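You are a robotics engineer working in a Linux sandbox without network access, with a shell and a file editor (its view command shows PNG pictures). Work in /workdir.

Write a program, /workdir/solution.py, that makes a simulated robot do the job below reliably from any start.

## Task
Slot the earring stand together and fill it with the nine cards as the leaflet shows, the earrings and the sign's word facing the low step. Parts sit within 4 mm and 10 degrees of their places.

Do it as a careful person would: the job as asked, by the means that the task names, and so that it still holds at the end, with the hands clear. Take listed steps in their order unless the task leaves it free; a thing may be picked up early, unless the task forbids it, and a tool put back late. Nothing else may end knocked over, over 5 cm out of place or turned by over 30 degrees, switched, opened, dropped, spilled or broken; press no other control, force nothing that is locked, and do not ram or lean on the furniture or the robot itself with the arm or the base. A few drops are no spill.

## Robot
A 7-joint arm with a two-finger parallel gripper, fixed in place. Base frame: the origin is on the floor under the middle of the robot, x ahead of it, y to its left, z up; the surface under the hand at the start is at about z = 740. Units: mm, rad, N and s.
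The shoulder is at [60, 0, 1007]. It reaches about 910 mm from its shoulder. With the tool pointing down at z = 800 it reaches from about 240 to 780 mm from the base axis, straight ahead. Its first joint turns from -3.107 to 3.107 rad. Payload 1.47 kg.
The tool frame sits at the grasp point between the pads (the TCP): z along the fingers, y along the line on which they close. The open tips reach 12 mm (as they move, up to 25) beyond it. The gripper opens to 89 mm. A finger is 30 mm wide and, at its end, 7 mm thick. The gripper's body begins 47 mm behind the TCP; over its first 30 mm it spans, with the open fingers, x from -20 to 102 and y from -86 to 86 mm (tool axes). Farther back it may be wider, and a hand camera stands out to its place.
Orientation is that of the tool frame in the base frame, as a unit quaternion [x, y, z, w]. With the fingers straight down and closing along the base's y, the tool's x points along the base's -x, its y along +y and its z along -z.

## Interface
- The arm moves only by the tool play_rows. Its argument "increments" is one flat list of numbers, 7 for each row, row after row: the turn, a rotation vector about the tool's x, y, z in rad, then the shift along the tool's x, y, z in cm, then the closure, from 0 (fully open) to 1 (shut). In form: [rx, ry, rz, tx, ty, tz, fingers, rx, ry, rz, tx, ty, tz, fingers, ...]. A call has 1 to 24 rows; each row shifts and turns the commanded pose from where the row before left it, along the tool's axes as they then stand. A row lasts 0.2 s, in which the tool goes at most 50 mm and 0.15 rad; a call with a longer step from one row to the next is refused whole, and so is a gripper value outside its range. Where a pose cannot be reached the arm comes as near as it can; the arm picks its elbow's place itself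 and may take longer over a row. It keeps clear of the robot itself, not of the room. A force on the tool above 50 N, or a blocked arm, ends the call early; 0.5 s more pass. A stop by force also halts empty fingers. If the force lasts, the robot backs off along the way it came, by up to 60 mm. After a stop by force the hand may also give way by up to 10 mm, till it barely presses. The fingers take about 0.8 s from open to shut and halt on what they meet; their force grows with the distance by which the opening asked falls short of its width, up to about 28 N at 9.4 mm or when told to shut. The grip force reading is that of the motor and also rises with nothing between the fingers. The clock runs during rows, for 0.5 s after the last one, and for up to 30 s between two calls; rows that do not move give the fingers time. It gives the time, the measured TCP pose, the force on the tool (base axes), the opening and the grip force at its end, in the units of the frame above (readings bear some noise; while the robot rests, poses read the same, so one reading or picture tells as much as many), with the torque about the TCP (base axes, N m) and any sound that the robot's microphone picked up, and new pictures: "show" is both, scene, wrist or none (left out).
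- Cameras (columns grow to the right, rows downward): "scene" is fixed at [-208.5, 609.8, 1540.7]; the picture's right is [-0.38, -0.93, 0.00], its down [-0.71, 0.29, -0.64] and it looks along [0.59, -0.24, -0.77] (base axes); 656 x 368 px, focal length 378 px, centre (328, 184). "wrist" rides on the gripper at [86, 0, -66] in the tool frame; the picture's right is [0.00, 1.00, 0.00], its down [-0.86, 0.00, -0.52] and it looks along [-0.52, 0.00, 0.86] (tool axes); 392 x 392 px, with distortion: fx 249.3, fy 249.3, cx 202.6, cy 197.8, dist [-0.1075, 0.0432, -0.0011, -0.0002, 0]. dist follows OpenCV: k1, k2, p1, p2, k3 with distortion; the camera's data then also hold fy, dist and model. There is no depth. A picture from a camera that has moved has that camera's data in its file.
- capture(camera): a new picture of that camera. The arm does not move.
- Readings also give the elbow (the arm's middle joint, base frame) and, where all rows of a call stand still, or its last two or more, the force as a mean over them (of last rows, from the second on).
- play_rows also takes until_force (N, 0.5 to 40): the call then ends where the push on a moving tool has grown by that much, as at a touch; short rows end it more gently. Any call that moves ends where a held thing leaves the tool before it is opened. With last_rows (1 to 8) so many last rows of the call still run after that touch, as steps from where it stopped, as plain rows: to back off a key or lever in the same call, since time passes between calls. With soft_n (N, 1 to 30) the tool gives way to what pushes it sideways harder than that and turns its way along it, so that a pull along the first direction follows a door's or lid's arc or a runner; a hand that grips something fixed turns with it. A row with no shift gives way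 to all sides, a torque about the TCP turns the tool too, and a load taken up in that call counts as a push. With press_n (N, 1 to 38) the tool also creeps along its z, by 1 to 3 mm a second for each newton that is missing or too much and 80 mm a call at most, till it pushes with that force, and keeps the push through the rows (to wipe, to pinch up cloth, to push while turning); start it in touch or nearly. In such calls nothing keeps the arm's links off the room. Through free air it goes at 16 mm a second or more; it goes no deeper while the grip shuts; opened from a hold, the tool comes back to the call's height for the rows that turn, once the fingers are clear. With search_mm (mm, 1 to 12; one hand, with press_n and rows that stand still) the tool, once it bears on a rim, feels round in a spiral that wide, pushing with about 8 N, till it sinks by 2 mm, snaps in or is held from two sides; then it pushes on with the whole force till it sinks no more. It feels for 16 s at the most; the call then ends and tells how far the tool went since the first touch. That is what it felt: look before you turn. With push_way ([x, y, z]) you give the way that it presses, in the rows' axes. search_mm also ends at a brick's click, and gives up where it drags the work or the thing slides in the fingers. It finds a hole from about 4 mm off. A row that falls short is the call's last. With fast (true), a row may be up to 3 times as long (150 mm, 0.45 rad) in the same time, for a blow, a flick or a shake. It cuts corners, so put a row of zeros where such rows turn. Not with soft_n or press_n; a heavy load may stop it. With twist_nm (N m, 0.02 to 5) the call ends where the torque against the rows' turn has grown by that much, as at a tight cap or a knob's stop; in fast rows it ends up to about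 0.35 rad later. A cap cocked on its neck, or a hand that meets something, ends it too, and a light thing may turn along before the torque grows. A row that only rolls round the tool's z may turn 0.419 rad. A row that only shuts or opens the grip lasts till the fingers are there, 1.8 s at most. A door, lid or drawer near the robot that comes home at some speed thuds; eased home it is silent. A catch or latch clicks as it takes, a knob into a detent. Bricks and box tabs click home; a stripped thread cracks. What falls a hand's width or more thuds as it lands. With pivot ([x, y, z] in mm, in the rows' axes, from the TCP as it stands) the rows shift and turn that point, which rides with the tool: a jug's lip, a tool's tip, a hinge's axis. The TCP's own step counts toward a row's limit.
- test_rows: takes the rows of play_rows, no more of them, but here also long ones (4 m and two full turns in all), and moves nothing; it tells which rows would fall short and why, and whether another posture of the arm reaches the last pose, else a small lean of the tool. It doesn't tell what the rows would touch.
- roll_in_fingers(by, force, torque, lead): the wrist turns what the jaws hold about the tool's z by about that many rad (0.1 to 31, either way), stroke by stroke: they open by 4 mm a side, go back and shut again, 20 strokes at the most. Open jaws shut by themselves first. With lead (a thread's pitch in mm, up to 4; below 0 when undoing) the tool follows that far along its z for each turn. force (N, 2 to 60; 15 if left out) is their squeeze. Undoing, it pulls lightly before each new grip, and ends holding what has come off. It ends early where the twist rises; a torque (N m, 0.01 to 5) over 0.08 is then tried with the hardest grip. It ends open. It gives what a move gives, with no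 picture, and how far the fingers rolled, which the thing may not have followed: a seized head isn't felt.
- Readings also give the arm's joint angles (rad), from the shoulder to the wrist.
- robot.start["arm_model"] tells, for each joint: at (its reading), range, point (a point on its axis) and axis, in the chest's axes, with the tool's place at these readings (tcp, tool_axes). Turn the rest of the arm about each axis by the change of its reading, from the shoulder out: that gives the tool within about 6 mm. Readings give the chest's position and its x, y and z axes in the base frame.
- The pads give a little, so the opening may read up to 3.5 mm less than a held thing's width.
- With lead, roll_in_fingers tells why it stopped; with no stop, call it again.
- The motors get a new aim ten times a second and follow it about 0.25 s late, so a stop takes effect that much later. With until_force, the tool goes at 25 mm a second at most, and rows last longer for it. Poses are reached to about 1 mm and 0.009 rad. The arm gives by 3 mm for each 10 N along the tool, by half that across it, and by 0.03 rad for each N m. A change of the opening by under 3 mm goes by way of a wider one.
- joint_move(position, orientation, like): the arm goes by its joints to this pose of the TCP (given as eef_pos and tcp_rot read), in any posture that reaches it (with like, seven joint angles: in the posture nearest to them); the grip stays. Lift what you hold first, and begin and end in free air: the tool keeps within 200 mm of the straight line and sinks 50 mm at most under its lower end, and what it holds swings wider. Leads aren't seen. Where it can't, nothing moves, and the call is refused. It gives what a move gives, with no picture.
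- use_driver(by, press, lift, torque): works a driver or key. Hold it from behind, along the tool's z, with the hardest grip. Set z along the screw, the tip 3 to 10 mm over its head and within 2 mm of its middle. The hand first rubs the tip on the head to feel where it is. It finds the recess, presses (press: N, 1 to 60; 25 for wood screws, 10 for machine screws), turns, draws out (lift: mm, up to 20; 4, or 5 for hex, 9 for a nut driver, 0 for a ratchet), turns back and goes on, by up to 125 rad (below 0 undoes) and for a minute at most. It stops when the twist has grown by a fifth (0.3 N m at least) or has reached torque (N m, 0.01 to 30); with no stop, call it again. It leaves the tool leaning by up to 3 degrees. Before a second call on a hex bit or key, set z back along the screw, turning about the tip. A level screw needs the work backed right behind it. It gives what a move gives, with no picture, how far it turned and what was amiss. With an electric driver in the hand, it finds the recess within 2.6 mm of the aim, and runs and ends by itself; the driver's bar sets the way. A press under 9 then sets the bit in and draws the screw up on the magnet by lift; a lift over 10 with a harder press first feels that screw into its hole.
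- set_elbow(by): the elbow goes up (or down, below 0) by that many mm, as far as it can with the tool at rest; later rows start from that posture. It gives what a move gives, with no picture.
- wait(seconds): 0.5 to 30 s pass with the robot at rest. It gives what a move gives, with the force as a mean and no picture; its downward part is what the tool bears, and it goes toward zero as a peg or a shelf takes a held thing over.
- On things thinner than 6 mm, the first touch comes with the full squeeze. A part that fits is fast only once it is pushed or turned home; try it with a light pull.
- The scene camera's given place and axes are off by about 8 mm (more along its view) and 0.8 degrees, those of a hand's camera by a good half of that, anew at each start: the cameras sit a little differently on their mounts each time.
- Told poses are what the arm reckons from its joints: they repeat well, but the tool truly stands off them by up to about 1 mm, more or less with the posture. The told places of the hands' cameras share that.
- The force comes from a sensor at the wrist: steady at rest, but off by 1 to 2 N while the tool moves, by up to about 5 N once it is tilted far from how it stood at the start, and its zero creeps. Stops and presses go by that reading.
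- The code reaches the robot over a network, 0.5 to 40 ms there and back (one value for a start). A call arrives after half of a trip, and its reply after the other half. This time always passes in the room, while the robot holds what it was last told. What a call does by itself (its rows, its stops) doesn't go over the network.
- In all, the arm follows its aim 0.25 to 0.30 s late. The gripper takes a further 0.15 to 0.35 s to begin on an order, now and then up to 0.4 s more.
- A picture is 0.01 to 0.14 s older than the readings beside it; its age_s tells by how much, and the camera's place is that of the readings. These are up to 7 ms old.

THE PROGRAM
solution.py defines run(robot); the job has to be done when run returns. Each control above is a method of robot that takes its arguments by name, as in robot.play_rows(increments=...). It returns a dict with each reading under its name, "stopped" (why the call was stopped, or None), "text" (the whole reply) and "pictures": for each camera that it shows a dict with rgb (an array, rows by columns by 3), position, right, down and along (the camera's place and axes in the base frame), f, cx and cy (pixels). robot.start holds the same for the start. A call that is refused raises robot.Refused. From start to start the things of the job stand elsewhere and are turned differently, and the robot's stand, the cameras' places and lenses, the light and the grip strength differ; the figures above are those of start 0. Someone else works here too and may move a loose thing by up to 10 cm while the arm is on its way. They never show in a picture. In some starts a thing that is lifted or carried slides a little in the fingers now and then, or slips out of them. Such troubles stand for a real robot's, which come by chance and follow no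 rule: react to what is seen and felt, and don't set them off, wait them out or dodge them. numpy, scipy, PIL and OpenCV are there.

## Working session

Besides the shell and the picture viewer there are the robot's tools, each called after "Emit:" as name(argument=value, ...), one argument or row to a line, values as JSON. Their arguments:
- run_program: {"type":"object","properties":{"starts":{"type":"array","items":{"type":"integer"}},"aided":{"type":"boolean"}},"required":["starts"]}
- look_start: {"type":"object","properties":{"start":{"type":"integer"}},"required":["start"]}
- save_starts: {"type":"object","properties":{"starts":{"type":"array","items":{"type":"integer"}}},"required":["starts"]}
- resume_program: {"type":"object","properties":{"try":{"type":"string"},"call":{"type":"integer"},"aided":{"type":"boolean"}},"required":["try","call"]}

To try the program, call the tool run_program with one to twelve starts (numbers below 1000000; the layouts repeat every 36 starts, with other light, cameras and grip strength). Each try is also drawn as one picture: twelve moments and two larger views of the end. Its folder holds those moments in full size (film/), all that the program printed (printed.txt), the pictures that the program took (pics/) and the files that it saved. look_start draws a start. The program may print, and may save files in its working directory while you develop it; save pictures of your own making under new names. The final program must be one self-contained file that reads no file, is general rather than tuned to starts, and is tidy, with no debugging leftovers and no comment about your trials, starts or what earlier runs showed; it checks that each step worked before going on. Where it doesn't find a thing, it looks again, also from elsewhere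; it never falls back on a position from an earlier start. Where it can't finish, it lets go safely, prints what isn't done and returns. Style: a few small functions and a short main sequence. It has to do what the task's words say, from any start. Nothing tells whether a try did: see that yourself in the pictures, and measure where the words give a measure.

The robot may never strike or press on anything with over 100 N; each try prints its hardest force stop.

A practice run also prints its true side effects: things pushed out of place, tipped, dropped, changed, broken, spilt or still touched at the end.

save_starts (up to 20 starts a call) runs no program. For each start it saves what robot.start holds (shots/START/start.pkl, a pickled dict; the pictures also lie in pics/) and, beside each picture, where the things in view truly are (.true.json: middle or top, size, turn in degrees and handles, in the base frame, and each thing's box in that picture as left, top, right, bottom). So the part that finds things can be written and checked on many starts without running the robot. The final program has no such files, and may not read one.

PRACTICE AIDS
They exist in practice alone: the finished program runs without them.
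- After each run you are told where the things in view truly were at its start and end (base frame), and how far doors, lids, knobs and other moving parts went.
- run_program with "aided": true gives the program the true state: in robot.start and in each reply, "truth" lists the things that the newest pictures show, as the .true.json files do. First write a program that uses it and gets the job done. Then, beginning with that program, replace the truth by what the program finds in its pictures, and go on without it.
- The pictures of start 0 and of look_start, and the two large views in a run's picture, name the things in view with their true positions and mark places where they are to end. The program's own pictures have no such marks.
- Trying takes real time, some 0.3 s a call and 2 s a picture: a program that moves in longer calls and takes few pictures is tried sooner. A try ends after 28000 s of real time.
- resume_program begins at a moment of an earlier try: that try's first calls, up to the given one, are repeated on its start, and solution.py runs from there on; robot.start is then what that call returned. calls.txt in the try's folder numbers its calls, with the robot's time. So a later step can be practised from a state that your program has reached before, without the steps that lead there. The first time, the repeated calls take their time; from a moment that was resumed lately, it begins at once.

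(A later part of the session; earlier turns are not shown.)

Emit:
run_program(
  starts=[44,46,48,57],
  aided=true,
)

```text
start 44: the program ran to its end; ended at 590 s after 289 calls; force stops 0; side effects: none; picture: runs/015_start44/film.png
truly, at the start (base frame, mm): stepped side middle [504.0, 370.0, 847.0], turned -45.0 degrees; stepped side middle [568.0, 306.0, 847.0], turned -45.0 degrees; slotted rail middle [385.0, 187.0, 761.0], turned -45.0 degrees; red disc earring card middle [77.0, 579.0, 786.0], turned -45.0 degrees; teal disc earring card middle [160.0, 574.0, 786.0], turned -45.0 degrees; yellow disc earring card middle [-5.0, 584.0, 786.0], turned -45.0 degrees; slotted rail middle [424.0, 226.0, 761.0], turned -45.0 degrees; teal drop earring card middle [72.0, 662.0, 786.0], turned -45.0 degrees; yellow drop earring card middle [82.0, 496.0, 786.0], turned -45.0 degrees; red drop earring card middle [121.0, 535.0, 786.0], turned -45.0 degrees; slotted rail middle [462.0, 264.0, 761.0], turned -45.0 degrees; yellow bar earring card middle [38.0, 540.0, 786.0], turned -45.0 degrees; red bar earring card middle [33.0, 623.0, 786.0], turned -45.0 degrees; teal bar earring card middle [116.0, 618.0, 786.0], turned -45.0 degrees; earrings sign middle [202.0, 689.0, 773.0], turned -45.0 degrees; earring stand board middle [308.0, 456.0, 753.0], turned -45.0 degrees
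truly, at the end (base frame, mm): stepped side middle [265.0, 534.0, 851.0], turned -45.0 degrees; stepped side middle [386.0, 414.0, 851.0], turned -45.0 degrees; slotted rail middle [350.0, 500.0, 863.0], turned -45.0 degrees; red disc earring card middle [246.0, 471.0, 823.0], turned -45.0 degrees; teal disc earring card middle [148.0, 560.0, 764.0], turned -45.0 degrees; yellow disc earring card middle [2.0, 589.0, 769.0], turned -45.0 degrees; slotted rail middle [320.0, 468.0, 829.0], turned -45.0 degrees; teal drop earring card middle [164.0, 502.0, 759.0], turned 6.0 degrees; yellow drop earring card middle [315.0, 463.0, 857.0], turned -45.0 degrees; red drop earring card middle [353.0, 426.0, 857.0], turned -45.0 degrees; slotted rail middle [288.0, 437.0, 795.0], turned -45.0 degrees; yellow bar earring card middle [3.0, 527.0, 751.0], turned -69.0 degrees; red bar earring card middle [346.0, 495.0, 891.0], turned -45.0 degrees; teal bar earring card middle [384.0, 457.0, 891.0], turned -45.0 degrees; earrings sign middle [181.0, 661.0, 754.0], turned -45.0 degrees; earring stand base middle [325.0, 474.0, 761.0], turned -45.0 degrees
yellow disc: the arm was stopped on its way
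yellow disc: x
teal disc: the arm was stopped on its way
teal disc: x
teal drop: the arm was stopped on its way
teal drop: x
yellow bar: the arm was stopped on its way
yellow bar: x
sign: the arm was stopped on its way
sign: x
Not done: yellow disc, teal disc, teal drop, yellow bar, sign

start 46: the program ran to its end; ended at 586 s after 287 calls; force stops 0; side effects: none; picture: runs/015_start46/film.png
truly, at the start (base frame, mm): stepped side middle [504.0, 441.0, 847.0], turned -45.0 degrees; stepped side middle [568.0, 377.0, 847.0], turned -45.0 degrees; slotted rail middle [385.0, 258.0, 761.0], turned -45.0 degrees; red disc earring card middle [77.0, 650.0, 786.0], turned -45.0 degrees; teal disc earring card middle [160.0, 645.0, 786.0], turned -45.0 degrees; yellow disc earring card middle [-5.0, 655.0, 786.0], turned -45.0 degrees; slotted rail middle [424.0, 296.0, 761.0], turned -45.0 degrees; teal drop earring card middle [72.0, 733.0, 786.0], turned -45.0 degrees; yellow drop earring card middle [82.0, 567.0, 786.0], turned -45.0 degrees; red drop earring card middle [121.0, 606.0, 786.0], turned -45.0 degrees; slotted rail middle [462.0, 334.0, 761.0], turned -45.0 degrees; yellow bar earring card middle [38.0, 611.0, 786.0], turned -45.0 degrees; red bar earring card middle [33.0, 694.0, 786.0], turned -45.0 degrees; teal bar earring card middle [116.0, 689.0, 786.0], turned -45.0 degrees; earrings sign middle [202.0, 760.0, 773.0], turned -45.0 degrees; earring stand board middle [308.0, 527.0, 753.0], turned -45.0 degrees
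truly, at the end (base frame, mm): stepped side middle [266.0, 605.0, 851.0], turned -45.0 degrees; stepped side middle [386.0, 485.0, 851.0], turned -45.0 degrees; slotted rail middle [351.0, 570.0, 863.0], turned -45.0 degrees; red disc earring card middle [236.0, 552.0, 807.0], turned -47.0 degrees; teal disc earring card middle [284.0, 504.0, 823.0], turned -45.0 degrees; yellow disc earring card middle [-17.0, 602.0, 745.0], turned -46.0 degrees; slotted rail middle [320.0, 538.0, 829.0], turned -45.0 degrees; teal drop earring card middle [277.0, 572.0, 857.0], turned -45.0 degrees; yellow drop earring card middle [233.0, 559.0, 815.0], turned -41.0 degrees; red drop earring card middle [354.0, 496.0, 857.0], turned -45.0 degrees; slotted rail middle [289.0, 508.0, 795.0], turned -45.0 degrees; teal bar earring card middle [110.0, 651.0, 766.0], turned -45.0 degrees; earrings sign middle [200.0, 753.0, 787.0], turned -44.0 degrees; earring stand base middle [325.0, 545.0, 761.0], turned -45.0 degrees; earring stand board middle [308.0, 527.0, 753.0], turned -45.0 degrees; earring stand leaflet middle [528.0, 727.0, 873.0], turned -48.0 degrees
yellow disc: the arm was stopped on its way
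yellow disc: x
red disc: the arm was stopped on its way
red disc: x
yellow drop: the arm was stopped on its way
yellow drop: x
teal bar: the arm was stopped on its way
teal bar: x
sign: the arm was stopped on its way
sign: x
Not done: yellow disc, red disc, yellow drop, teal bar, sign

start 48: the program ran to its end; ended at 640 s after 301 calls; force stops 0; side effects: none; picture: runs/015_start48/film.png
truly, at the start (base frame, mm): stepped side middle [575.0, 299.0, 847.0], turned -45.0 degrees; stepped side middle [639.0, 235.0, 847.0], turned -45.0 degrees; slotted rail middle [456.0, 117.0, 761.0], turned -45.0 degrees; red disc earring card middle [148.0, 509.0, 786.0], turned -45.0 degrees; teal disc earring card middle [231.0, 504.0, 786.0], turned -45.0 degrees; yellow disc earring card middle [65.0, 514.0, 786.0], turned -45.0 degrees; slotted rail middle [494.0, 155.0, 761.0], turned -45.0 degrees; teal drop earring card middle [143.0, 591.0, 786.0], turned -45.0 degrees; yellow drop earring card middle [153.0, 426.0, 786.0], turned -45.0 degrees; red drop earring card middle [192.0, 465.0, 786.0], turned -45.0 degrees; slotted rail middle [532.0, 193.0, 761.0], turned -45.0 degrees; yellow bar earring card middle [109.0, 470.0, 786.0], turned -45.0 degrees; red bar earring card middle [104.0, 552.0, 786.0], turned -45.0 degrees; teal bar earring card middle [187.0, 547.0, 786.0], turned -45.0 degrees; earrings sign middle [272.0, 619.0, 773.0], turned -45.0 degrees; earring stand board middle [378.0, 385.0, 753.0], turned -45.0 degrees
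truly, at the end (base frame, mm): stepped side middle [336.0, 464.0, 851.0], turned -45.0 degrees; stepped side middle [457.0, 344.0, 851.0], turned -45.0 degrees; slotted rail middle [359.0, 366.0, 795.0], turned -45.0 degrees; red disc earring card middle [260.0, 398.0, 761.0], turned -47.0 degrees; teal disc earring card middle [331.0, 416.0, 824.0], turned -45.0 degrees; yellow disc earring card middle [393.0, 324.0, 823.0], turned -45.0 degrees; slotted rail middle [390.0, 398.0, 829.0], turned -45.0 degrees; teal drop earring card middle [348.0, 431.0, 857.0], turned -45.0 degrees; yellow drop earring card middle [374.0, 370.0, 820.0], turned -129.0 degrees; red drop earring card middle [230.0, 457.0, 765.0], turned -48.0 degrees; slotted rail middle [422.0, 429.0, 863.0], turned -45.0 degrees; yellow bar earring card middle [379.0, 462.0, 891.0], turned -45.0 degrees; red bar earring card middle [417.0, 424.0, 891.0], turned -45.0 degrees; teal bar earring card middle [455.0, 386.0, 891.0], turned -45.0 degrees; earrings sign middle [256.0, 605.0, 763.0], turned -45.0 degrees; earring stand base middle [396.0, 403.0, 761.0], turned -45.0 degrees
teal disc: the arm was stopped on its way
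teal disc: x
red disc: the arm was stopped on its way
red disc: x
red drop: the arm was stopped on its way
red drop: x
yellow drop: the arm was stopped on its way
yellow drop: x
sign: the arm was stopped on its way
sign: x
Not done: teal disc, red disc, red drop, yellow drop, sign

start 57: the program ran to its end; ended at 579 s after 285 calls; force stops 0; side effects: none; picture: runs/015_start57/film.png
truly, at the start (base frame, mm): stepped side middle [469.0, 405.0, 847.0], turned -45.0 degrees; stepped side middle [532.0, 342.0, 847.0], turned -45.0 degrees; slotted rail middle [313.0, 267.0, 761.0], turned -52.0 degrees; red disc earring card middle [42.0, 615.0, 786.0], turned -45.0 degrees; teal disc earring card middle [125.0, 610.0, 786.0], turned -45.0 degrees; yellow disc earring card middle [-41.0, 620.0, 786.0], turned -45.0 degrees; slotted rail middle [388.0, 261.0, 761.0], turned -45.0 degrees; teal drop earring card middle [37.0, 697.0, 786.0], turned -45.0 degrees; yellow drop earring card middle [47.0, 532.0, 786.0], turned -45.0 degrees; red drop earring card middle [86.0, 571.0, 786.0], turned -45.0 degrees; slotted rail middle [426.0, 299.0, 761.0], turned -45.0 degrees; yellow bar earring card middle [3.0, 576.0, 786.0], turned -45.0 degrees; red bar earring card middle [-2.0, 658.0, 786.0], turned -45.0 degrees; teal bar earring card middle [81.0, 653.0, 786.0], turned -45.0 degrees; earrings sign middle [166.0, 725.0, 773.0], turned -45.0 degrees
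truly, at the end (base frame, mm): stepped side middle [230.0, 570.0, 851.0], turned -45.0 degrees; stepped side middle [350.0, 449.0, 851.0], turned -45.0 degrees; slotted rail middle [254.0, 472.0, 795.0], turned -45.0 degrees; red disc earring card middle [211.0, 505.0, 823.0], turned -45.0 degrees; teal disc earring card middle [249.0, 468.0, 823.0], turned -45.0 degrees; yellow disc earring card middle [287.0, 430.0, 823.0], turned -45.0 degrees; slotted rail middle [316.0, 534.0, 863.0], turned -45.0 degrees; teal drop earring card middle [241.0, 537.0, 857.0], turned -45.0 degrees; red drop earring card middle [73.0, 566.0, 767.0], turned -45.0 degrees; slotted rail middle [284.0, 503.0, 829.0], turned -45.0 degrees; yellow bar earring card middle [273.0, 568.0, 891.0], turned -45.0 degrees; red bar earring card middle [148.0, 573.0, 766.0], turned -111.0 degrees; teal bar earring card middle [228.0, 527.0, 798.0], turned -45.0 degrees; earrings sign middle [162.0, 714.0, 787.0], turned -45.0 degrees; earring stand base middle [290.0, 509.0, 761.0], turned -45.0 degrees; earring stand board middle [272.0, 491.0, 753.0], turned -45.0 degrees
red drop: the arm was stopped on its way
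red drop: x
yellow drop: the arm was stopped on its way
yellow drop: x
teal bar: the arm was stopped on its way
teal bar: x
red bar: the arm was stopped on its way
red bar: x
sign: the arm was stopped on its way
sign: x
Not done: red drop, yellow drop, teal bar, red bar, sign
```

```bash
cd /workdir && ls && wc -l src/*.py && cat src/a_geom.py src/b_vision.py
```

```text
lib0.py
pics
runs
shots
solution.py
src
start0
tmp
  236 src/a_geom.py
  180 src/b_vision.py
  102 src/c_search.py
  124 src/d_arm.py
  113 src/e_bench.py
  162 src/f_survey.py
  317 src/g_hand.py
 1234 total
"""Slot the earring stand together and fill it with the nine cards (mm, rad, N).

Every part is found by fitting its outline to the hand camera's pictures. Poses are
4x4 matrices in the base frame. A part's own x is its length, y its thickness, z up.
"""
import itertools

import cv2
import numpy as np
from scipy.optimize import least_squares, linear_sum_assignment
from scipy.spatial.transform import Rotation

# The leaflet's plan: one row for each rail from the low step up, left to right.
LEAFLET = [["red disc", "teal disc", "yellow disc"],
           ["teal drop", "yellow drop", "red drop"],
           ["yellow bar", "red bar", "teal bar"]]
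SIDE_X = 85.0
SEATS = [(-52.0, 22.0), (-8.0, 56.0), (36.0, 90.0)]
CARD_X = [-54.0, 0.0, 54.0]
POST_NOTCH = (64.8, 157.3)
TABLE, BOARD_THICKNESS = 740.0, 12.0


class Trouble(Exception):
    """A step did not work."""


# ---------------------------------------------------------------- geometry

def pose(shift=(0, 0, 0), turn=(0, 0, 0)):
    T = np.eye(4)
    T[:3, :3] = cv2.Rodrigues(np.array(turn, float))[0]
    T[:3, 3] = shift
    return T


def turned(x=0.0, y=0.0, z=0.0):
    return pose(turn=(x, y, z))


def raised(T, height):
    return pose((0, 0, height)) @ T


def levelled(T):
    return pose(T[:3, 3], (0, 0, np.arctan2(T[1, 0], T[0, 0])))


def inv(T):
    return np.linalg.inv(T)


def apply(T, points):
    return np.asarray(points, float) @ T[:3, :3].T + T[:3, 3]


def twist(T):
    """Shift and rotation vector of a pose."""
    return np.r_[T[:3, 3], Rotation.from_matrix(T[:3, :3]).as_rotvec()]


def untwist(x):
    return pose(x[:3], x[3:6])


def unit(v):
    return v / np.maximum(np.linalg.norm(v, axis=-1, keepdims=True), 1e-9)


def wrap(angle):
    return (angle + np.pi) % (2 * np.pi) - np.pi


def outline_edges(outline, half, step):
    """Samples (point, tangent, two face normals) on the edges of an x-z outline, y = +-half."""
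    corners = np.array([(x, 0, z) for x, z in outline], float)
    tangents = unit(np.roll(corners, -1, 0) - corners)
    normals = np.cross([0, 1, 0], tangents)
    across = np.array([0.0, 1.0, 0.0])
    edges = []
    for i, corner in enumerate(corners):
        length = np.linalg.norm(corners[(i + 1) % len(corners)] - corner)
        for s, side in itertools.product(spread(length, step), (across, -across)):
            edges.append([corner + s * tangents[i] + half * side, tangents[i], normals[i], side])
        for s in spread(2 * half, step):
            edges.append([corner + (s - half) * across, across, normals[i - 1], normals[i]])
    return np.array(edges)


def spread(length, step):
    """Sample places along an edge; short edges are sampled more densely."""
    count = int(max(length / step, min(length / 1.5, 6), 2))
    return (np.arange(count) + 1) * length / (count + 1)


def box_edges(box, step):
    x0, x1, y0, y1, z0, z1 = box
    edges = outline_edges([(x0, z0), (x1, z0), (x1, z1), (x0, z1)], (y1 - y0) / 2, step)
    edges[:, 0, 1] += (y0 + y1) / 2
    return edges


def rim_edges(x, y, z, half_x, half_y, step):
    """Samples round a rectangle that is drawn on an upward face."""
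    edges = box_edges((x - half_x, x + half_x, y - half_y, y + half_y, z - 1, z), step)
    edges = edges[edges[:, 0, 2] > z - 1e-6]
    edges[:, 2:] = (0, 0, 1)
    return edges


class Shape:
    """Edge samples for seeing a thing, and boxes (x0, x1, y0, y1, z0, z1) that fill it.

    tone tells how it mostly differs from its background: lighter, redder, yellower.
    """

    def __init__(self, edges, boxes, tone=(0, 0, 0)):
        self.edges, self.tone = np.concatenate(edges), unit(np.array(tone, float))
        self.boxes = np.array(boxes, float)
        self.corners = np.array([c for b in self.boxes
                                 for c in itertools.product(b[:2], b[2:4], b[4:])])


def flat_shape(columns, half, step, marks=(), extra=(), tone=(0, 0, 0)):
    """A shape made of adjoining upright columns (x0, x1, bottom, top)."""
    under = [p for x0, x1, z, _ in columns for p in ((x0, z), (x1, z))]
    over = [p for x0, x1, _, z in columns for p in ((x0, z), (x1, z))]
    ring = under + over[::-1]
    outline = [p for p in ring if ring.count(p) == 1]
    boxes = [(x0, x1, -half, half, z0, z1) for x0, x1, z0, z1 in columns]
    return Shape([outline_edges(outline, half, step), *marks], boxes + list(extra), tone)


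def notched(bottom, top, depth):
    xs = [-100, -SIDE_X - 3.4, -SIDE_X + 3.4, SIDE_X - 3.4, SIDE_X + 3.4, 100]
    return [(xs[i], xs[i + 1], bottom + depth * (i % 2), top) for i in range(5)]


BASE = flat_shape([(-110, 110, -18, 0)], 80, 6,
                  [rim_edges(x, 0, 0, 4.7, 51.7, 12) for x in (-SIDE_X, SIDE_X)])
SIDE = flat_shape([(-72, -64.4, 0, 27), (-64.4, -50, 0, 22), (-50, -39.6, -11.5, 22),
                   (-39.6, -25.5, -11.5, 27), (-25.5, -20.4, -11.5, 61), (-20.4, 4.4, -11.5, 56),
                   (4.4, 18.5, -11.5, 61), (18.5, 23.6, -11.5, 95), (23.6, 48.4, -11.5, 90),
                   (48.4, 50, -11.5, 95), (50, 55.8, 0, 95), (55.8, 62.4, 0, 173.5),
                   (62.4, 67.2, 0, 157.3), (67.2, 73.7, 0, 173.5)], 3, 6, tone=(0.4, 0, 1))
SIDE_FOOT = Shape([SIDE.edges[SIDE.edges[:, 0, 2] < 45]], SIDE.boxes, SIDE.tone)
RAIL = flat_shape(notched(-9, 9, 6), 12, 6, [rim_edges(x, 0, 9, 22.9, 2.8, 6) for x in CARD_X])
SIGN = flat_shape(notched(0, 42, 8), 2, 6, tone=(-0.6, -1, 0))
CARD = flat_shape([(-21, 21, 0, 56)], 1, 3, extra=[(-19, 19, -6, -1, 13, 38)], tone=(1, 0, -0.8))

# The board's own frame lies on its mat, under the middle of the base as it is laid out.
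CARD_HOLDERS = [(x, y) for y in (-150, -95, -40) for x in (-312, -250, -188)]
SIDE_HOLDERS = [(200, 52), (290, 52)]
SIGN_HOLDER = (-240, 65)
HOLDERS = ([(-345, -155, y - 12, y + 12, 0, 14) for y in (-150, -95, -40)]
           + [(x - 12, x + 12, y - 62, y + 62, 0, 14) for x, y in SIDE_HOLDERS]
           + [(x - 8, x + 8, 53, 77, 0, 14) for x in (-295, -185)])
BOARD = Shape([rim_edges(0, -25, 0, 354, 149, 10)] + [box_edges(b, 10) for b in HOLDERS[:5]],
              [(-360, 360, -180, 130, -BOARD_THICKNESS, 0)] + HOLDERS)


class Part:
    """A thing with its pose and, for the stand's parts, its place on the base and what bears it."""

    def __init__(self, name, shape, place=None, supports=()):
        self.name, self.shape, self.place, self.supports = name, shape, place, supports
        self.pose, self.seated, self.last_seen = None, False, None


def joined(parts):
    """The shape of these parts when each is in its place."""
    edges, boxes = [], []
    for part in parts:
        edges.append(part.shape.edges @ part.place[:3, :3].T)
        edges[-1][:, 0] += part.place[:3, 3]
        ends = np.stack([apply(part.place, part.shape.boxes[:, k::2]) for k in (0, 1)], 2)
        boxes.extend(np.sort(ends).reshape(-1, 6))
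    return Shape(edges, boxes)


def solids(T, boxes):
    """Boxes in the base frame, as rows of middle, half size and the three axes."""
    boxes = np.asarray(boxes, float)
    low, high = boxes[:, ::2], boxes[:, 1::2]
    axes = np.broadcast_to(T[:3, :3].T, (len(boxes), 3, 3))
    return np.concatenate([apply(T, (low + high) / 2)[:, None], (high - low)[:, None] / 2, axes], 1)


def solids_of(parts):
    return np.concatenate([np.zeros((0, 5, 3))]
                          + [solids(p.pose, p.shape.boxes) for p in parts if p.pose is not None])


def clearance(ones, others, enough=30.0):
    """The least gap between two sets of solids along their separating axes."""
    reach = [np.einsum("nk,nkj->nj", s[:, 1], np.abs(s[:, 2:])) for s in (ones, others)]
    apart = np.abs(ones[:, None, 0] - others[None, :, 0]) - reach[0][:, None] - reach[1][None]
    i, j = np.nonzero(apart.max(2) < enough)
    if not len(i):
        return enough
    a, b = ones[i], others[j]
    crossed = np.cross(a[:, 2:, None], b[:, None, 2:]).reshape(-1, 9, 3)
    axes = np.concatenate([a[:, 2:], b[:, 2:], unit(crossed + 1e-6)], 1)
    gaps = np.abs(axes @ (a[:, 0] - b[:, 0])[..., None])
    for s in (a, b):
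        gaps -= np.abs(axes @ s[:, 2:].transpose(0, 2, 1)) @ s[:, 1, :, None]
    return min(enough, gaps.max(1).min())


def hidden(points, eye, blocks):
    """Which points have a solid between them and the eye."""
    if not len(blocks) or not len(points):
        return np.zeros(len(points), bool)
    axes = blocks[:, 2:]
    start = np.einsum("bkj,bj->bk", axes, eye - blocks[:, 0])[:, :, None]
    rays = axes @ (points - eye).T + 1e-9
    half = blocks[:, 1, :, None]
    first, second = (-half - start) / rays, (half - start) / rays
    enter = np.maximum(np.minimum(first, second).max(1), 0)
    leave = np.minimum(np.maximum(first, second).min(1), 1)
    return np.maximum(leave - enter, 0).sum(0) * np.linalg.norm(points - eye, axis=1) > 0.9


def fingertip(width):
    """How far the tips reach beyond the TCP at this opening."""
    return np.sqrt(55 ** 2 - (width / 2 - 9) ** 2) - 30.5


def finger_boxes(width, margin=0.0):
    tip, inner = fingertip(width), width / 2
    boxes = [(-16, 16, inner, inner + 7, tip - 16, tip), (-16, 16, inner, inner + 12, tip - 39, tip - 16),
             (-19, 19, inner + 1, inner + 24, tip - 54, tip - 39), (-19, 19, inner + 5, inner + 42, -90, tip - 54)]
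    boxes = np.array(boxes) + margin * np.array([-1, 1, 0, 1, -1, 1])
    return np.r_[boxes, boxes[:, [0, 1, 3, 2, 4, 5]] * [1, 1, -1, -1, 1, 1]]


# ---------------------------------------------------------------- seeing

class View:
    """One picture with its camera; mount corrects the camera's told place."""

    def __init__(self, picture, mount=np.eye(4), tool=None, width=0.0):
        axes = np.stack([picture[k] for k in ("right", "down", "along")], 1)
        self.told = pose(picture["position"], Rotation.from_matrix(axes).as_rotvec())
        self.pose = self.told @ mount
        self.focal = np.array([picture["f"], picture.get("fy", picture["f"])])
        self.centre = np.array([picture["cx"], picture["cy"]]) - 0.5
        self.dist = np.array(picture.get("dist", np.zeros(5)), float)
        self.rgb = picture["rgb"].astype(np.float32)
        self.tool = tool
        self.fingers = solids_of([]) if tool is None else solids(tool, finger_boxes(width, 1.5))
        r, g, b = np.moveaxis(np.log(self.rgb + 40), 2, 0)
        colour = cv2.GaussianBlur(np.dstack([r - g, g - b]), (0, 0), 0.6)
        self.tones = np.dstack([(r + g + b) / 3, 2.2 * colour])

    def pixels(self, local):
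        """Pixels of points that are given in the camera's frame."""
        x, y = np.moveaxis(np.clip(local[..., :2] / np.maximum(local[..., 2:], 1), -3, 3), -1, 0)
        k1, k2, p1, p2, k3 = self.dist
        r2 = x * x + y * y
        scale = 1 + r2 * (k1 + r2 * (k2 + r2 * k3))
        bent = np.stack([x * scale + 2 * p1 * x * y + p2 * (r2 + 2 * x * x),
                         y * scale + 2 * p2 * x * y + p1 * (r2 + 2 * y * y)], -1)
        return bent * self.focal + self.centre

    def project(self, points):
        return self.pixels(apply(inv(self.pose), points))

    def inside(self, uv, margin=3):
        return ((uv > margin) & (uv < np.array(self.rgb.shape[1::-1]) - 1 - margin)).all(-1)

    def sees(self, points, blocks):
        seen = self.inside(self.project(points))
        seen[seen] = ~hidden(points[seen], self.pose[:3, 3], np.r_[blocks, self.fingers])
        return seen


def sample(image, uv, method=cv2.INTER_LINEAR):
    return cv2.remap(image, uv.astype(np.float32), None, method, borderMode=cv2.BORDER_REPLICATE)


class Trace:
    """The visible edge samples of a shape in a view, and the contrast found across each."""

    STEP = 0.5

    def __init__(self, view, shape, T, blocks, reach):
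        edges = shape.edges
        points = apply(T, edges[:, 0])
        sight = unit(view.pose[:3, 3] - points) @ T[:3, :3]
        facing = np.einsum("nkj,nj->nk", edges[:, 2:], sight)
        keep = (facing.max(1) > 0.02) & (np.abs(np.sum(edges[:, 1] * sight, 1)) < 0.99)
        keep[keep] = view.sees(points[keep], np.r_[blocks, solids(T, shape.boxes)])
        self.view, self.local, self.points = view, edges[keep, 0], points[keep]
        rim = facing[keep].min(1) < 0.02
        self.weight = np.where(rim, 1.0, 0.4)
        self.uv = view.project(self.points)
        self.along = unit(view.project(self.points + 0.2 * edges[keep, 1] @ T[:3, :3].T) - self.uv)
        self.normal = self.along[:, ::-1] * [1, -1]
        outward = view.project(self.points + 0.2 * edges[keep, 2:].sum(1) @ T[:3, :3].T) - self.uv
        self.rise = np.outer(-np.sign(np.sum(outward * self.normal, 1)) * rim, shape.tone)
        self.offsets = np.arange(-reach, reach + 0.1, self.STEP)
        self.contrast = self.profiles() if keep.any() else np.zeros((0, len(self.offsets)))

    def profiles(self):
        across = np.r_[self.offsets[0] - self.STEP, self.offsets, self.offsets[-1] + self.STEP]
        line = self.uv[:, None] + across[:, None] * self.normal[:, None]
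        tones = sum(sample(self.view.tones, line + s * self.along[:, None], cv2.INTER_CUBIC)
                    for s in (-0.9, 0, 0.9)) / 3
        change = tones[:, 2:] - tones[:, :-2]
        likely = np.clip(1 + 2 * np.einsum("nkj,nj->nk", unit(change), self.rise), 0.1, 1)
        return np.linalg.norm(change, axis=2) * likely

    def jacobian(self, frame):
        """How many pixels each sample moves across its edge for a small twist of the frame."""
        axes = frame[:3, :3].T
        moves = [*axes, *(np.cross(axis, self.points - frame[:3, 3]) for axis in axes)]
        return np.stack([np.sum((self.view.project(self.points + 1e-4 * m) - self.uv) * self.normal, 1)
                         for m in moves], 1) * 1e4

    def peaks(self, width):
        """Offset and trust of the likeliest edge near each sample."""
        c = self.contrast
        is_peak = (c[:, 1:-1] >= c[:, :-2]) & (c[:, 1:-1] > c[:, 2:])
        merit = is_peak * np.sqrt(c[:, 1:-1]) * np.exp(-0.5 * (self.offsets[1:-1] / width) ** 2)
        rows, k = np.arange(len(c)), merit.argmax(1) + 1
        left, top, right = c[rows, k - 1], c[rows, k], c[rows, k + 1]
        fine = np.clip(0.5 * (left - right) / np.minimum(left - 2 * top + right, -1e-6), -0.5, 0.5)
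        return self.offsets[k] + fine * self.STEP, strength(top) * is_peak[rows, k - 1]


def strength(contrast):
    return contrast ** 2 / (contrast ** 2 + 0.09 ** 2)


def best_shift(traces, frame, sigma, sharpness):
    """Random search for the twist that lays most samples on edges."""
    J = np.concatenate([t.jacobian(frame) for t in traces]) * sigma / Trace.STEP
    weight = np.concatenate([t.weight for t in traces])
    contrast = np.concatenate([t.contrast for t in traces]).astype(np.float32)
    table = contrast / (contrast + 0.15)
    if sharpness > 15:
        table = 3 * strength(contrast) * (contrast >= cv2.dilate(contrast, np.ones((1, 3))))
    rows, size = np.arange(len(table))[:, None], table.shape[1]
    random = np.random.default_rng(sharpness)
    tries = random.normal(size=(2000, 6)) * np.linspace(0, 1.4, 2000)[:, None]
    for blur in np.geomspace(np.clip(size / sharpness, 1.5, 7), 1.3, 6):
        smooth = cv2.GaussianBlur(table, (0, 1), blur)
        index = np.clip(np.rint(J @ tries.T + size // 2), 0, size - 1).astype(int)
        merit = weight @ smooth[rows, index] / weight.sum() - 0.003 * np.sum(tries ** 2, 1)
        best = tries[np.argsort(-merit)[:30]]
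        step = np.linalg.cholesky(inv(J.T @ J / len(J) / (0.7 * blur) ** 2 + 5 * np.eye(6)))
        tries = np.r_[best, np.repeat(best, 20, 0) + random.normal(size=(600, 6)) @ step.T]
    return best[0] * sigma


def polish(shape, T, guess, views, blocks, sigma, joint):
    """Draw the samples onto the nearest edges. Gives the pose, its score and its way from the guess."""
    for width in (2.0, 1.5, 1.3):
        traces = [Trace(v, shape, T, blocks, 4) for v in views]
        J = np.concatenate([t.jacobian(T @ joint) for t in traces])
        offset, trust = np.concatenate([t.peaks(width) for t in traces], 1)
        weight = np.concatenate([t.weight for t in traces])
        drift, step = twist(inv(guess @ joint) @ T @ joint), np.zeros(6)
        for _ in range(5):
            w = weight * trust / (1 + ((offset - J @ step) / (0.45 * width)) ** 2)
            step = np.linalg.solve(J.T * w @ J + np.diag(sigma ** -2), J.T @ (w * offset) - drift / sigma ** 2)
        T = T @ joint @ untwist(step) @ inv(joint)
    on_edge = trust * np.exp(-0.5 * ((offset - J @ step) / 0.8) ** 2)
    return T, weight @ on_edge / (weight.sum() + 2), np.sum(((drift + step) / sigma) ** 2)


def fit(shape, guess, views, blocks, sigma, pivot=(0, 0, 0)):
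    """Refine a pose that is known to within sigma (a twist about the part's point pivot).

    Gives the pose and the share of its visible outline that lies on edges.
    """
    sigma, joint = np.array(sigma, float), pose(pivot)
    traces = [Trace(v, shape, guess, blocks, 1) for v in views]
    views = [t.view for t in traces if len(t.uv) > 5]
    if not views:
        return guess, 0.0
    sway = np.concatenate([np.linalg.norm(t.jacobian(guess @ joint) * sigma, axis=1) for t in traces])
    reach = int(np.clip(2.5 * np.percentile(sway, 95) + 3, 4, 60))
    traces = [Trace(v, shape, guess, blocks, reach) for v in views]
    starts = [guess @ joint @ untwist(best_shift(traces, guess @ joint, sigma, sharpness)) @ inv(joint)
              for sharpness in (14, 20, 30)]
    return max((polish(shape, T, guess, views, blocks, sigma, joint) for T in starts),
               key=lambda result: result[1] - 0.002 * result[2])[:2]


def best_fit(shape, guesses, *options):
    return max((fit(shape, guess, *options) for guess in guesses), key=lambda result: result[1])


def calibrate(sightings, parts):
    """The camera's mount and the level poses of the parts that best explain the sightings."""
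    traces = [(parts.index(part), Trace(view, part.shape, T, blocks, 4)) for part, view, T, blocks in sightings]
    found = [trace.peaks(1.3) for _, trace in traces]
    scale = np.array([8] * 3 + [0.012] * 3 + [30, 30, 3, 0.1] * len(parts))

    def unpack(x):
        x = x * scale
        return untwist(x), [p.pose @ pose(v[:3], (0, 0, v[3])) for p, v in zip(parts, x[6:].reshape(-1, 4))]

    def errors(x):
        (mount, poses), rows = unpack(x), [x]
        for (k, trace), (offset, trust) in zip(traces, found):
            uv = trace.view.pixels(apply(inv(trace.view.told @ mount) @ poses[k], trace.local))
            rows.append((np.sum((uv - trace.uv) * trace.normal, 1) - offset) * trust * trace.weight)
        return np.concatenate(rows)

    rough = least_squares(errors, np.zeros(len(scale)), loss="soft_l1").x
    return unpack(least_squares(errors, rough, loss="cauchy", f_scale=0.6).x)
```

```bash
cd /workdir && cat src/c_search.py src/d_arm.py src/e_bench.py
```

```text
def grid(frame, extent, cell):
    x, y = np.meshgrid(np.arange(*extent[:2], cell), np.arange(*extent[2:], cell))
    return apply(frame, np.dstack([x, y, 0 * x]))


def ground_map(views, frame, extent, cell, measure, blocks):
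    """The mean of measure(view) over a grid in the frame's x-y plane; NaN where nothing sees it."""
    points = grid(frame, extent, cell)
    total = count = 0
    for view in views:
        seen = np.array([view.sees(row, blocks) for row in points])
        total, count = total + seen * sample(measure(view), view.project(points)), count + seen
    return np.where(count > 0, total / np.maximum(count, 1), np.nan).astype(np.float32)


def best_places(values, extent, cell, pattern, radius, headings, count):
    """Poses in the map's plane at which pattern(x, y) matches the map best, best first."""
    x, y = np.meshgrid(*[np.arange(-(radius // cell), radius // cell + 1) * cell] * 2)
    best, heading = np.full(values.shape, -np.inf, np.float32), np.zeros(values.shape)
    for angle in headings:
        c, s = np.cos(angle), np.sin(angle)
        kernel = pattern(c * x + s * y, c * y - s * x).astype(np.float32)
        merit = cv2.filter2D(np.nan_to_num(values), -1, kernel / np.abs(kernel).sum(),
                             borderType=cv2.BORDER_CONSTANT)
        heading[merit > best] = angle
        best = np.maximum(best, merit)
    rows, cols = np.nonzero(best >= cv2.dilate(best, np.ones((9, 9))))
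    order = np.argsort(-best[rows, cols])[:count]
    return [pose((extent[0] + cell * j, extent[2] + cell * i, 0), (0, 0, heading[i, j]))
            for i, j in zip(rows[order], cols[order])]


def board_guesses(views, height):
    """Likely poses of the board: a blue mat with wood round it and the base in its middle."""
    def blueness(view):
        return np.clip(np.log((view.rgb[..., 2] + 10) / (view.rgb[..., 0] + 10)) + 0.2, -0.25, 0.35)

    def pattern(x, y):
        mat = (abs(x) < 354) & (abs(y + 25) < 149)
        near = (abs(x) < 420) & (y > -215) & (y < 160)
        base = (abs(x) < 110) & (abs(y) < 80)
        cluttered = (abs(x) > 145) & (abs(x) < 345) & ((y < -25) | (abs(x - 245) < 60))
        plus, minus = mat & ~base & ~cluttered, near & ~mat | base
        return plus / plus.sum() - minus / minus.sum()

    level, extent = pose((0, 0, height)), (-700, 1300, -1200, 1200)
    values = ground_map(views, level, extent, 8, blueness, solids_of([]))
    places = best_places(values, extent, 8, pattern, 480, np.radians(np.arange(0, 360, 3)), 30)
    return [level @ T for T in places if T[:2, 1] @ T[:2, 3] > 200][:2]


def centring(views):
    """The swing of the camera about the distant work that centres the shut fingers."""
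    front = pose((16, 0, 0)) @ turned(z=np.pi / 2) @ turned(x=np.pi / 2)
    light = np.max([sample(v.tones[..., 0], v.project(grid(v.tool @ front, (-20, 20.1, -14, 2), 0.2)))
                    for v in views], 0)
    offset = 0.2 * np.mean(np.nonzero(light < (light.min() + light.max()) / 2)[1]) - 20
    return pose((0, 0, 270)) @ turned(y=np.clip(offset, -2.5, 2.5) / 182) @ pose((0, 0, -270))


def mat_colour(view, board):
    uv = view.project(apply(board, [(x, y, 0) for x in range(-330, 340, 15) for y in range(-150, 110, 15)]))
    colours = sample(view.rgb, uv[view.inside(uv)][None])[0] + 1
    bluest = np.argsort(colours[:, 0] / colours[:, 2])[:len(colours) // 2]
    return np.median(colours[bluest], 0)


def log_colours(view, mat):
    """The picture's log red, green and blue, balanced so that the mat has its usual colour."""
    return np.moveaxis(np.log(cv2.GaussianBlur(view.rgb, (0, 0), 0.8) * (85, 104, 114) / mat + 12), 2, 0)


def walnut(r, g, b):
    return np.clip(((r - g) - 0.45 * (g - b) - 0.12 * np.maximum(g - 4.83, 0) - 0.02) / 0.07, 0, 1)


def patch(length, width):
    """The pattern of a rectangle that stands out from what is round it."""
    def pattern(x, y):
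        inner = (abs(x) < length / 2) & (abs(y) < width / 2)
        ring = (abs(x) < length / 2 + 14) & (abs(y) < width / 2 + 14) & ~inner
        return inner / inner.sum() - 0.7 * ring / ring.sum()
    return pattern


COLOURS = {"red": lambda r, g, b: 1.0 * (r - g > 0.45), "teal": lambda r, g, b: 1.0 * (g - r > 0.35),
           "yellow": lambda r, g, b: 1.0 * (g - b > 0.65)}
EARRINGS = {"disc": lambda x, z: np.hypot(x, z - 29) < 8.5,
            "bar": lambda x, z: (abs(x) < 4.3) & (abs(z - 25.5) < 13.5),
            "drop": lambda x, z: (np.hypot(x, z - 23) < 7) | (z > 23) & (abs(x) < 0.42 * (40 - z))}


def likeness(name, T, views, mat, blocks):
    """How well the face of the card at T shows the earrings of that name, from 0 to 1."""
    colour, form = name.split()
    shown = ground_map(views, T @ pose((0, -5, 0), (np.pi / 2, 0, 0)), (-21, 22, 10, 44), 1,
                       lambda view: COLOURS[colour](*log_colours(view, mat)), blocks)
    x, z = np.meshgrid(np.arange(-21, 22), np.arange(10, 44))
    drawn = EARRINGS[form](abs(x) - 10, z)
    return np.nansum(np.minimum(shown, drawn)) / (np.nansum(np.maximum(shown, drawn)) + 10)


# ---------------------------------------------------------------- moving

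DOWN = turned(x=np.pi)
OPEN = 89.0
BODY = [(-24, 24, -50, 50, -95, -68), (-38, 38, -52, 52, -150, -95), (-42, 42, -42, 42, -290, -150),
        (68, 104, -16, 16, -88, -47), (30, 80, -8, 8, -125, -70), (-60, -36, -22, 22, -120, -72)]


def hand_solids(tool, width):
    return solids(tool, np.r_[finger_boxes(width), BODY])


class Arm:
    """The robot, with a running estimate of its commanded pose (the aim)."""

    def __init__(self, robot):
        self.robot, self.closure, self.mount = robot, 0.0, np.eye(4)
        model = robot.start["arm_model"]
        joints = np.array(model["point"])
        self.shoulder = joints[1] + robot.start["chest position"]
        self.span = np.linalg.norm(joints[3] - joints[1]) + np.linalg.norm(joints[5] - joints[3])
        wrist, axis = model["tcp"] - joints[5], np.array(model["axis"][6])
        self.wrist_back, self.wrist_aside = wrist @ axis, np.linalg.norm(np.cross(wrist, axis))
        self.read(robot.start)
        self.aim, self.doubt = self.pose, 100 * self.SCATTER

    SCATTER = np.diag([0.35] * 3 + [0.003] * 3) ** 2

    def read(self, reply):
        self.pose = pose(reply["eef_pos"], Rotation.from_quat(reply["tcp_rot"]).as_rotvec())
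        self.width, self.force = reply["gripper_width"], np.array(reply["force"])
        self.reply = reply

    def track(self, goal):
        """Carry the aim on to the goal, and correct it by the measured pose."""
        back = inv(goal) @ self.aim
        carry = np.kron(np.eye(2), back[:3, :3])
        carry[:3, 3:] = np.cross(back[:3, 3], back[:3, :3].T).T
        self.doubt = carry @ self.doubt @ carry.T + 0.02 * self.SCATTER
        miss = twist(inv(goal) @ self.pose)
        total = self.doubt + self.SCATTER * (1 + self.force @ self.force)
        if self.reply["stopped"] or miss @ inv(total) @ miss > 60:
            self.aim, self.doubt = self.pose, 25 * self.SCATTER
        else:
            gain = self.doubt @ inv(total)
            self.aim, self.doubt = goal @ untwist(gain @ miss), self.doubt - gain @ self.doubt

    def play(self, path, **options):
        """Go through the poses, one row each. False if the arm was stopped or fell short."""
        for first in range(0, len(path), 24):
            poses = [self.aim] + path[first:first + 24]
            steps = [twist(inv(a) @ b) for a, b in zip(poses, poses[1:])]
            rows = [float(v) for s in steps for v in (*s[3:], *s[:3] / 10, self.closure)]
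            self.read(self.robot.play_rows(increments=rows, **options))
            self.track(poses[-1])
            miss = twist(inv(poses[-1]) @ self.aim)
            if self.reply["stopped"] or np.linalg.norm(miss[:3]) > 8 or np.linalg.norm(miss[3:]) > 0.025:
                return False
        return True

    def heading(self, tool):
        """The tool's bearing from the shoulder, and how far the camera's side is turned from it."""
        out = tool[:2, 3] - self.shoulder[:2]
        bearing = np.arctan2(out[1], out[0])
        return bearing, wrap(np.arctan2(tool[1, 0] + tool[0, 1], tool[0, 0] - tool[1, 1]) - bearing)

    def line(self, start, goal, step):
        """Poses along a straight line that turn the way the last joint allows."""
        h0, h1 = (sum(self.heading(T)) for T in (start, goal))
        upright = turned(z=-h0) @ start
        lean = twist(inv(upright) @ turned(z=-h1) @ goal)[3:]
        shift = goal[:3, 3] - start[:3, 3]
        count = int(max(np.linalg.norm(shift) / step, (abs(h1 - h0) + np.linalg.norm(lean)) / 0.12)) + 1
        path = []
        for s in np.arange(1, count + 1) / count:
            path.append(turned(z=h0 + s * (h1 - h0)) @ upright @ pose(turn=s * lean))
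            path[-1][:3, 3] = start[:3, 3] + s * shift
        return path

    def move(self, goal, step=15.0, **options):
        return self.play(self.line(self.aim, goal, step) + [goal], **options)

    def untwine(self):
        """Put the elbow back on top; it drifts aside in the course of the rows."""
        bearing, turn = self.heading(self.aim)
        try:
            self.read(self.robot.joint_move(position=self.aim[:3, 3].tolist(),
                                            orientation=Rotation.from_matrix(self.aim[:3, :3]).as_quat().tolist(),
                                            like=[bearing, 0.3, 0, 1.7, 0, 1.1, -turn]))
        except self.robot.Refused:
            return
        self.aim, self.doubt = self.pose, 25 * self.SCATTER

    def grip(self, width):
        closure = float(np.clip(1 - width / OPEN, 0, 1))
        if closure != self.closure:
            self.closure = closure
            self.play([self.aim] * 5)

    def stretch(self, tool):
        """The distance from the shoulder to the wrist at this pose."""
        axis = tool[:3, 2]
        out = tool[:3, 3] - self.wrist_back * axis - self.shoulder
        return np.hypot(out @ axis, np.linalg.norm(np.cross(out, axis)) - self.wrist_aside)

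    def spare_reach(self, tool):
        stretch = self.stretch(tool)
        return min(self.span - stretch, stretch - 170, 200 * (2.75 - abs(self.heading(tool)[1])))

    def within_reach(self, tool):
        """The pose, drawn toward or pushed from the shoulder as far as is needed."""
        for _ in range(40):
            stretch = self.stretch(tool)
            excess = stretch - np.clip(stretch, 190, self.span - 12)
            if abs(excess) < 0.1:
                break
            tool = pose(np.r_[-excess * unit(tool[:2, 3] - self.shoulder[:2]), 0]) @ tool
        return tool

    def look(self):
        picture = self.robot.capture(camera="wrist")["pictures"]["wrist"]
        return View(picture, self.mount, self.pose, self.width)


# ---------------------------------------------------------------- the bench

NUDGED = (2, 2, 0.7, 0.002, 0.002, 0.012)
SEEN = 0.5


class Bench:
    """What is known of the board and the parts, and the ways to move among them."""

    def __init__(self, robot):
        self.arm = Arm(robot)
        self.board, self.base = Part("board", BOARD), Part("base", BASE, np.eye(4))
        self.sides = [Part(f"{name} side", SIDE, pose((x, 0, 0), (0, 0, np.pi / 2)), [self.base])
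                      for name, x in (("left", -SIDE_X), ("right", SIDE_X))]
        self.rails = [Part(f"{name} rail", RAIL, pose((0, y, z + 3)), self.sides)
                      for name, (y, z) in zip(("low", "middle", "top"), SEATS)]
        self.cards = [Part(name, CARD, rail.place @ pose((x, 0, 0)), [rail])
                      for rail, row in zip(self.rails, LEAFLET) for name, x in zip(row[::-1], CARD_X[::-1])]
        self.sign = Part("sign", SIGN, pose((0, POST_NOTCH[0], POST_NOTCH[1] - 8)), self.sides)
        self.parts = [self.board, self.base, *self.sides, *self.rails, *self.cards, self.sign]
        self.base.seated = True
        self.held = self.hold = self.origin = self.mat = None

    def others(self, *parts):
        if self.held:
            self.held.pose = self.arm.pose @ self.hold
        return solids_of([p for p in self.parts if p not in parts])

    def obstacles(self, *parts):
        """The other parts, the table, and the room behind the board where the leaflet stands."""
        room = [(-900, 900, -400, 600, -60, -BOARD_THICKNESS), (-380, 380, 190, 500, -12, 60),
                (-380, 380, 225, 500, 60, 150), (-380, 380, 270, 500, 150, 270)]
        return np.r_[self.others(*parts), solids(self.board.pose, room)]

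    def room(self, tools, width, obstacles, load=None, hold=None, enough=30.0):
        """The least gap that the hand and its load keep at these poses."""
        moving = [hand_solids(T, width) for T in tools]
        moving += [solids(T @ hold, load.shape.boxes) for T in tools if load]
        return clearance(np.concatenate(moving), obstacles, enough)

    def carried(self, lean):
        """The tool's aim, with a held card leaning back about its foot so that its earrings are on top."""
        if not self.held or self.held.shape is not CARD:
            return self.arm.aim
        return levelled(self.arm.aim @ self.hold) @ turned(x=-lean) @ inv(self.hold)

    def route(self, goal, step):
        """The poses on the way to the goal: up, across and down, as high as the things need."""
        arm, obstacles, routes = self.arm, self.obstacles(self.held), []
        for lift in (0, 12, 25, 50, 80, 120, 160, 200, 240):
            top = max(arm.aim[2, 3], goal[2, 3]) + lift
            first, last = (arm.within_reach(raised(T, top - T[2, 3])) for T in (self.carried(0.45), goal))
            legs = [[arm.line(arm.aim, first, s), [arm.within_reach(T) for T in arm.line(first, last, s)],
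                     arm.line(last, goal, s)] for s in (10, step)]
            up, across, down = (self.room(leg, arm.width, obstacles, self.held, self.hold, 10) for leg in legs[0])
            routes.append((across + 2 * min(up, down, 3) - lift / 25, sum((leg + leg[-1:] for leg in legs[1]), [])))
            if across >= 10 and min(up, down) >= 3:
                break
        return max(routes, key=lambda route: route[0])[1]

    def untwine(self):
        arm = self.arm
        for lift in range(0, 300, 30):
            above = arm.within_reach(raised(arm.aim, lift))
            if self.room([above], arm.width, self.obstacles(self.held), self.held, self.hold, 55) >= 55:
                arm.move(above, 30)
                return arm.untwine()

    def travel(self, goal):
        arm = self.arm
        if abs(arm.reply["joint angles"][2]) > 0.7:
            self.untwine()
        if not arm.play(self.route(goal, 25 if self.held else 35) + [goal]):
            raise Trouble("the arm was stopped on its way")

    def over(self, x, y, z, heading, pitch):
        """A tool pose in the board's frame; the camera is on the side that heading (degrees) gives."""
        return self.board.pose @ pose((x, y, z), (0, 0, np.radians(heading))) @ DOWN @ turned(y=pitch)

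    def look_from(self, tool):
        self.travel(self.arm.within_reach(tool))
        return self.arm.look()

    def look_at(self, point, toward, distance):
        """A picture of the point, taken from that direction."""
        arm, obstacles, options = self.arm, self.obstacles(self.held), []
        lean = pose(point, Rotation.align_vectors([toward], [(0, 0, 1)])[0].as_rotvec())
        for back, angle in itertools.product((0, 50, 100, 150), np.arange(16) * np.pi / 8):
            eye = lean @ pose((0, 0, distance + back), (0, 0, angle))
            wanted = eye @ DOWN @ turned(y=0.42) @ pose((-86, 0, 66))
            tool = arm.within_reach(wanted)
            cost = (back / 100 + np.linalg.norm(tool - wanted) / 100 + np.arccos(-tool[2, 2])
                    + 0.1 * abs(arm.heading(tool)[1] - arm.heading(arm.aim)[1]))
            gap = self.room([tool], arm.width, obstacles, self.held, self.hold)
            options.append((cost + 30 - gap + max(-arm.spare_reach(tool), 0), tool))
        return self.look_from(min(options, key=lambda option: option[0])[1])

    def refit(self, part, views, sigma, pivot=(0, 0, 0)):
        """Correct a part's pose if the pictures show it about there."""
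        T, score = fit(part.shape, part.pose, views, self.others(part), sigma, pivot)
        if score > SEEN:
            part.pose = T
        return score > SEEN

    def places(self, views, measure, size, height, extent, count, blocks):
        """Level poses at which the pictures show a patch of that colour and size."""
        frame = raised(self.board.pose, height)
        values = ground_map(views, frame, extent, 4, lambda v: measure(*log_colours(v, self.mat)), blocks)
        headings = np.radians(np.arange(-90, 90, 2))
        return [frame @ T for T in best_places(values, extent, 4, patch(*size), np.hypot(*size) / 2 + 20,
                                               headings, count)]
```

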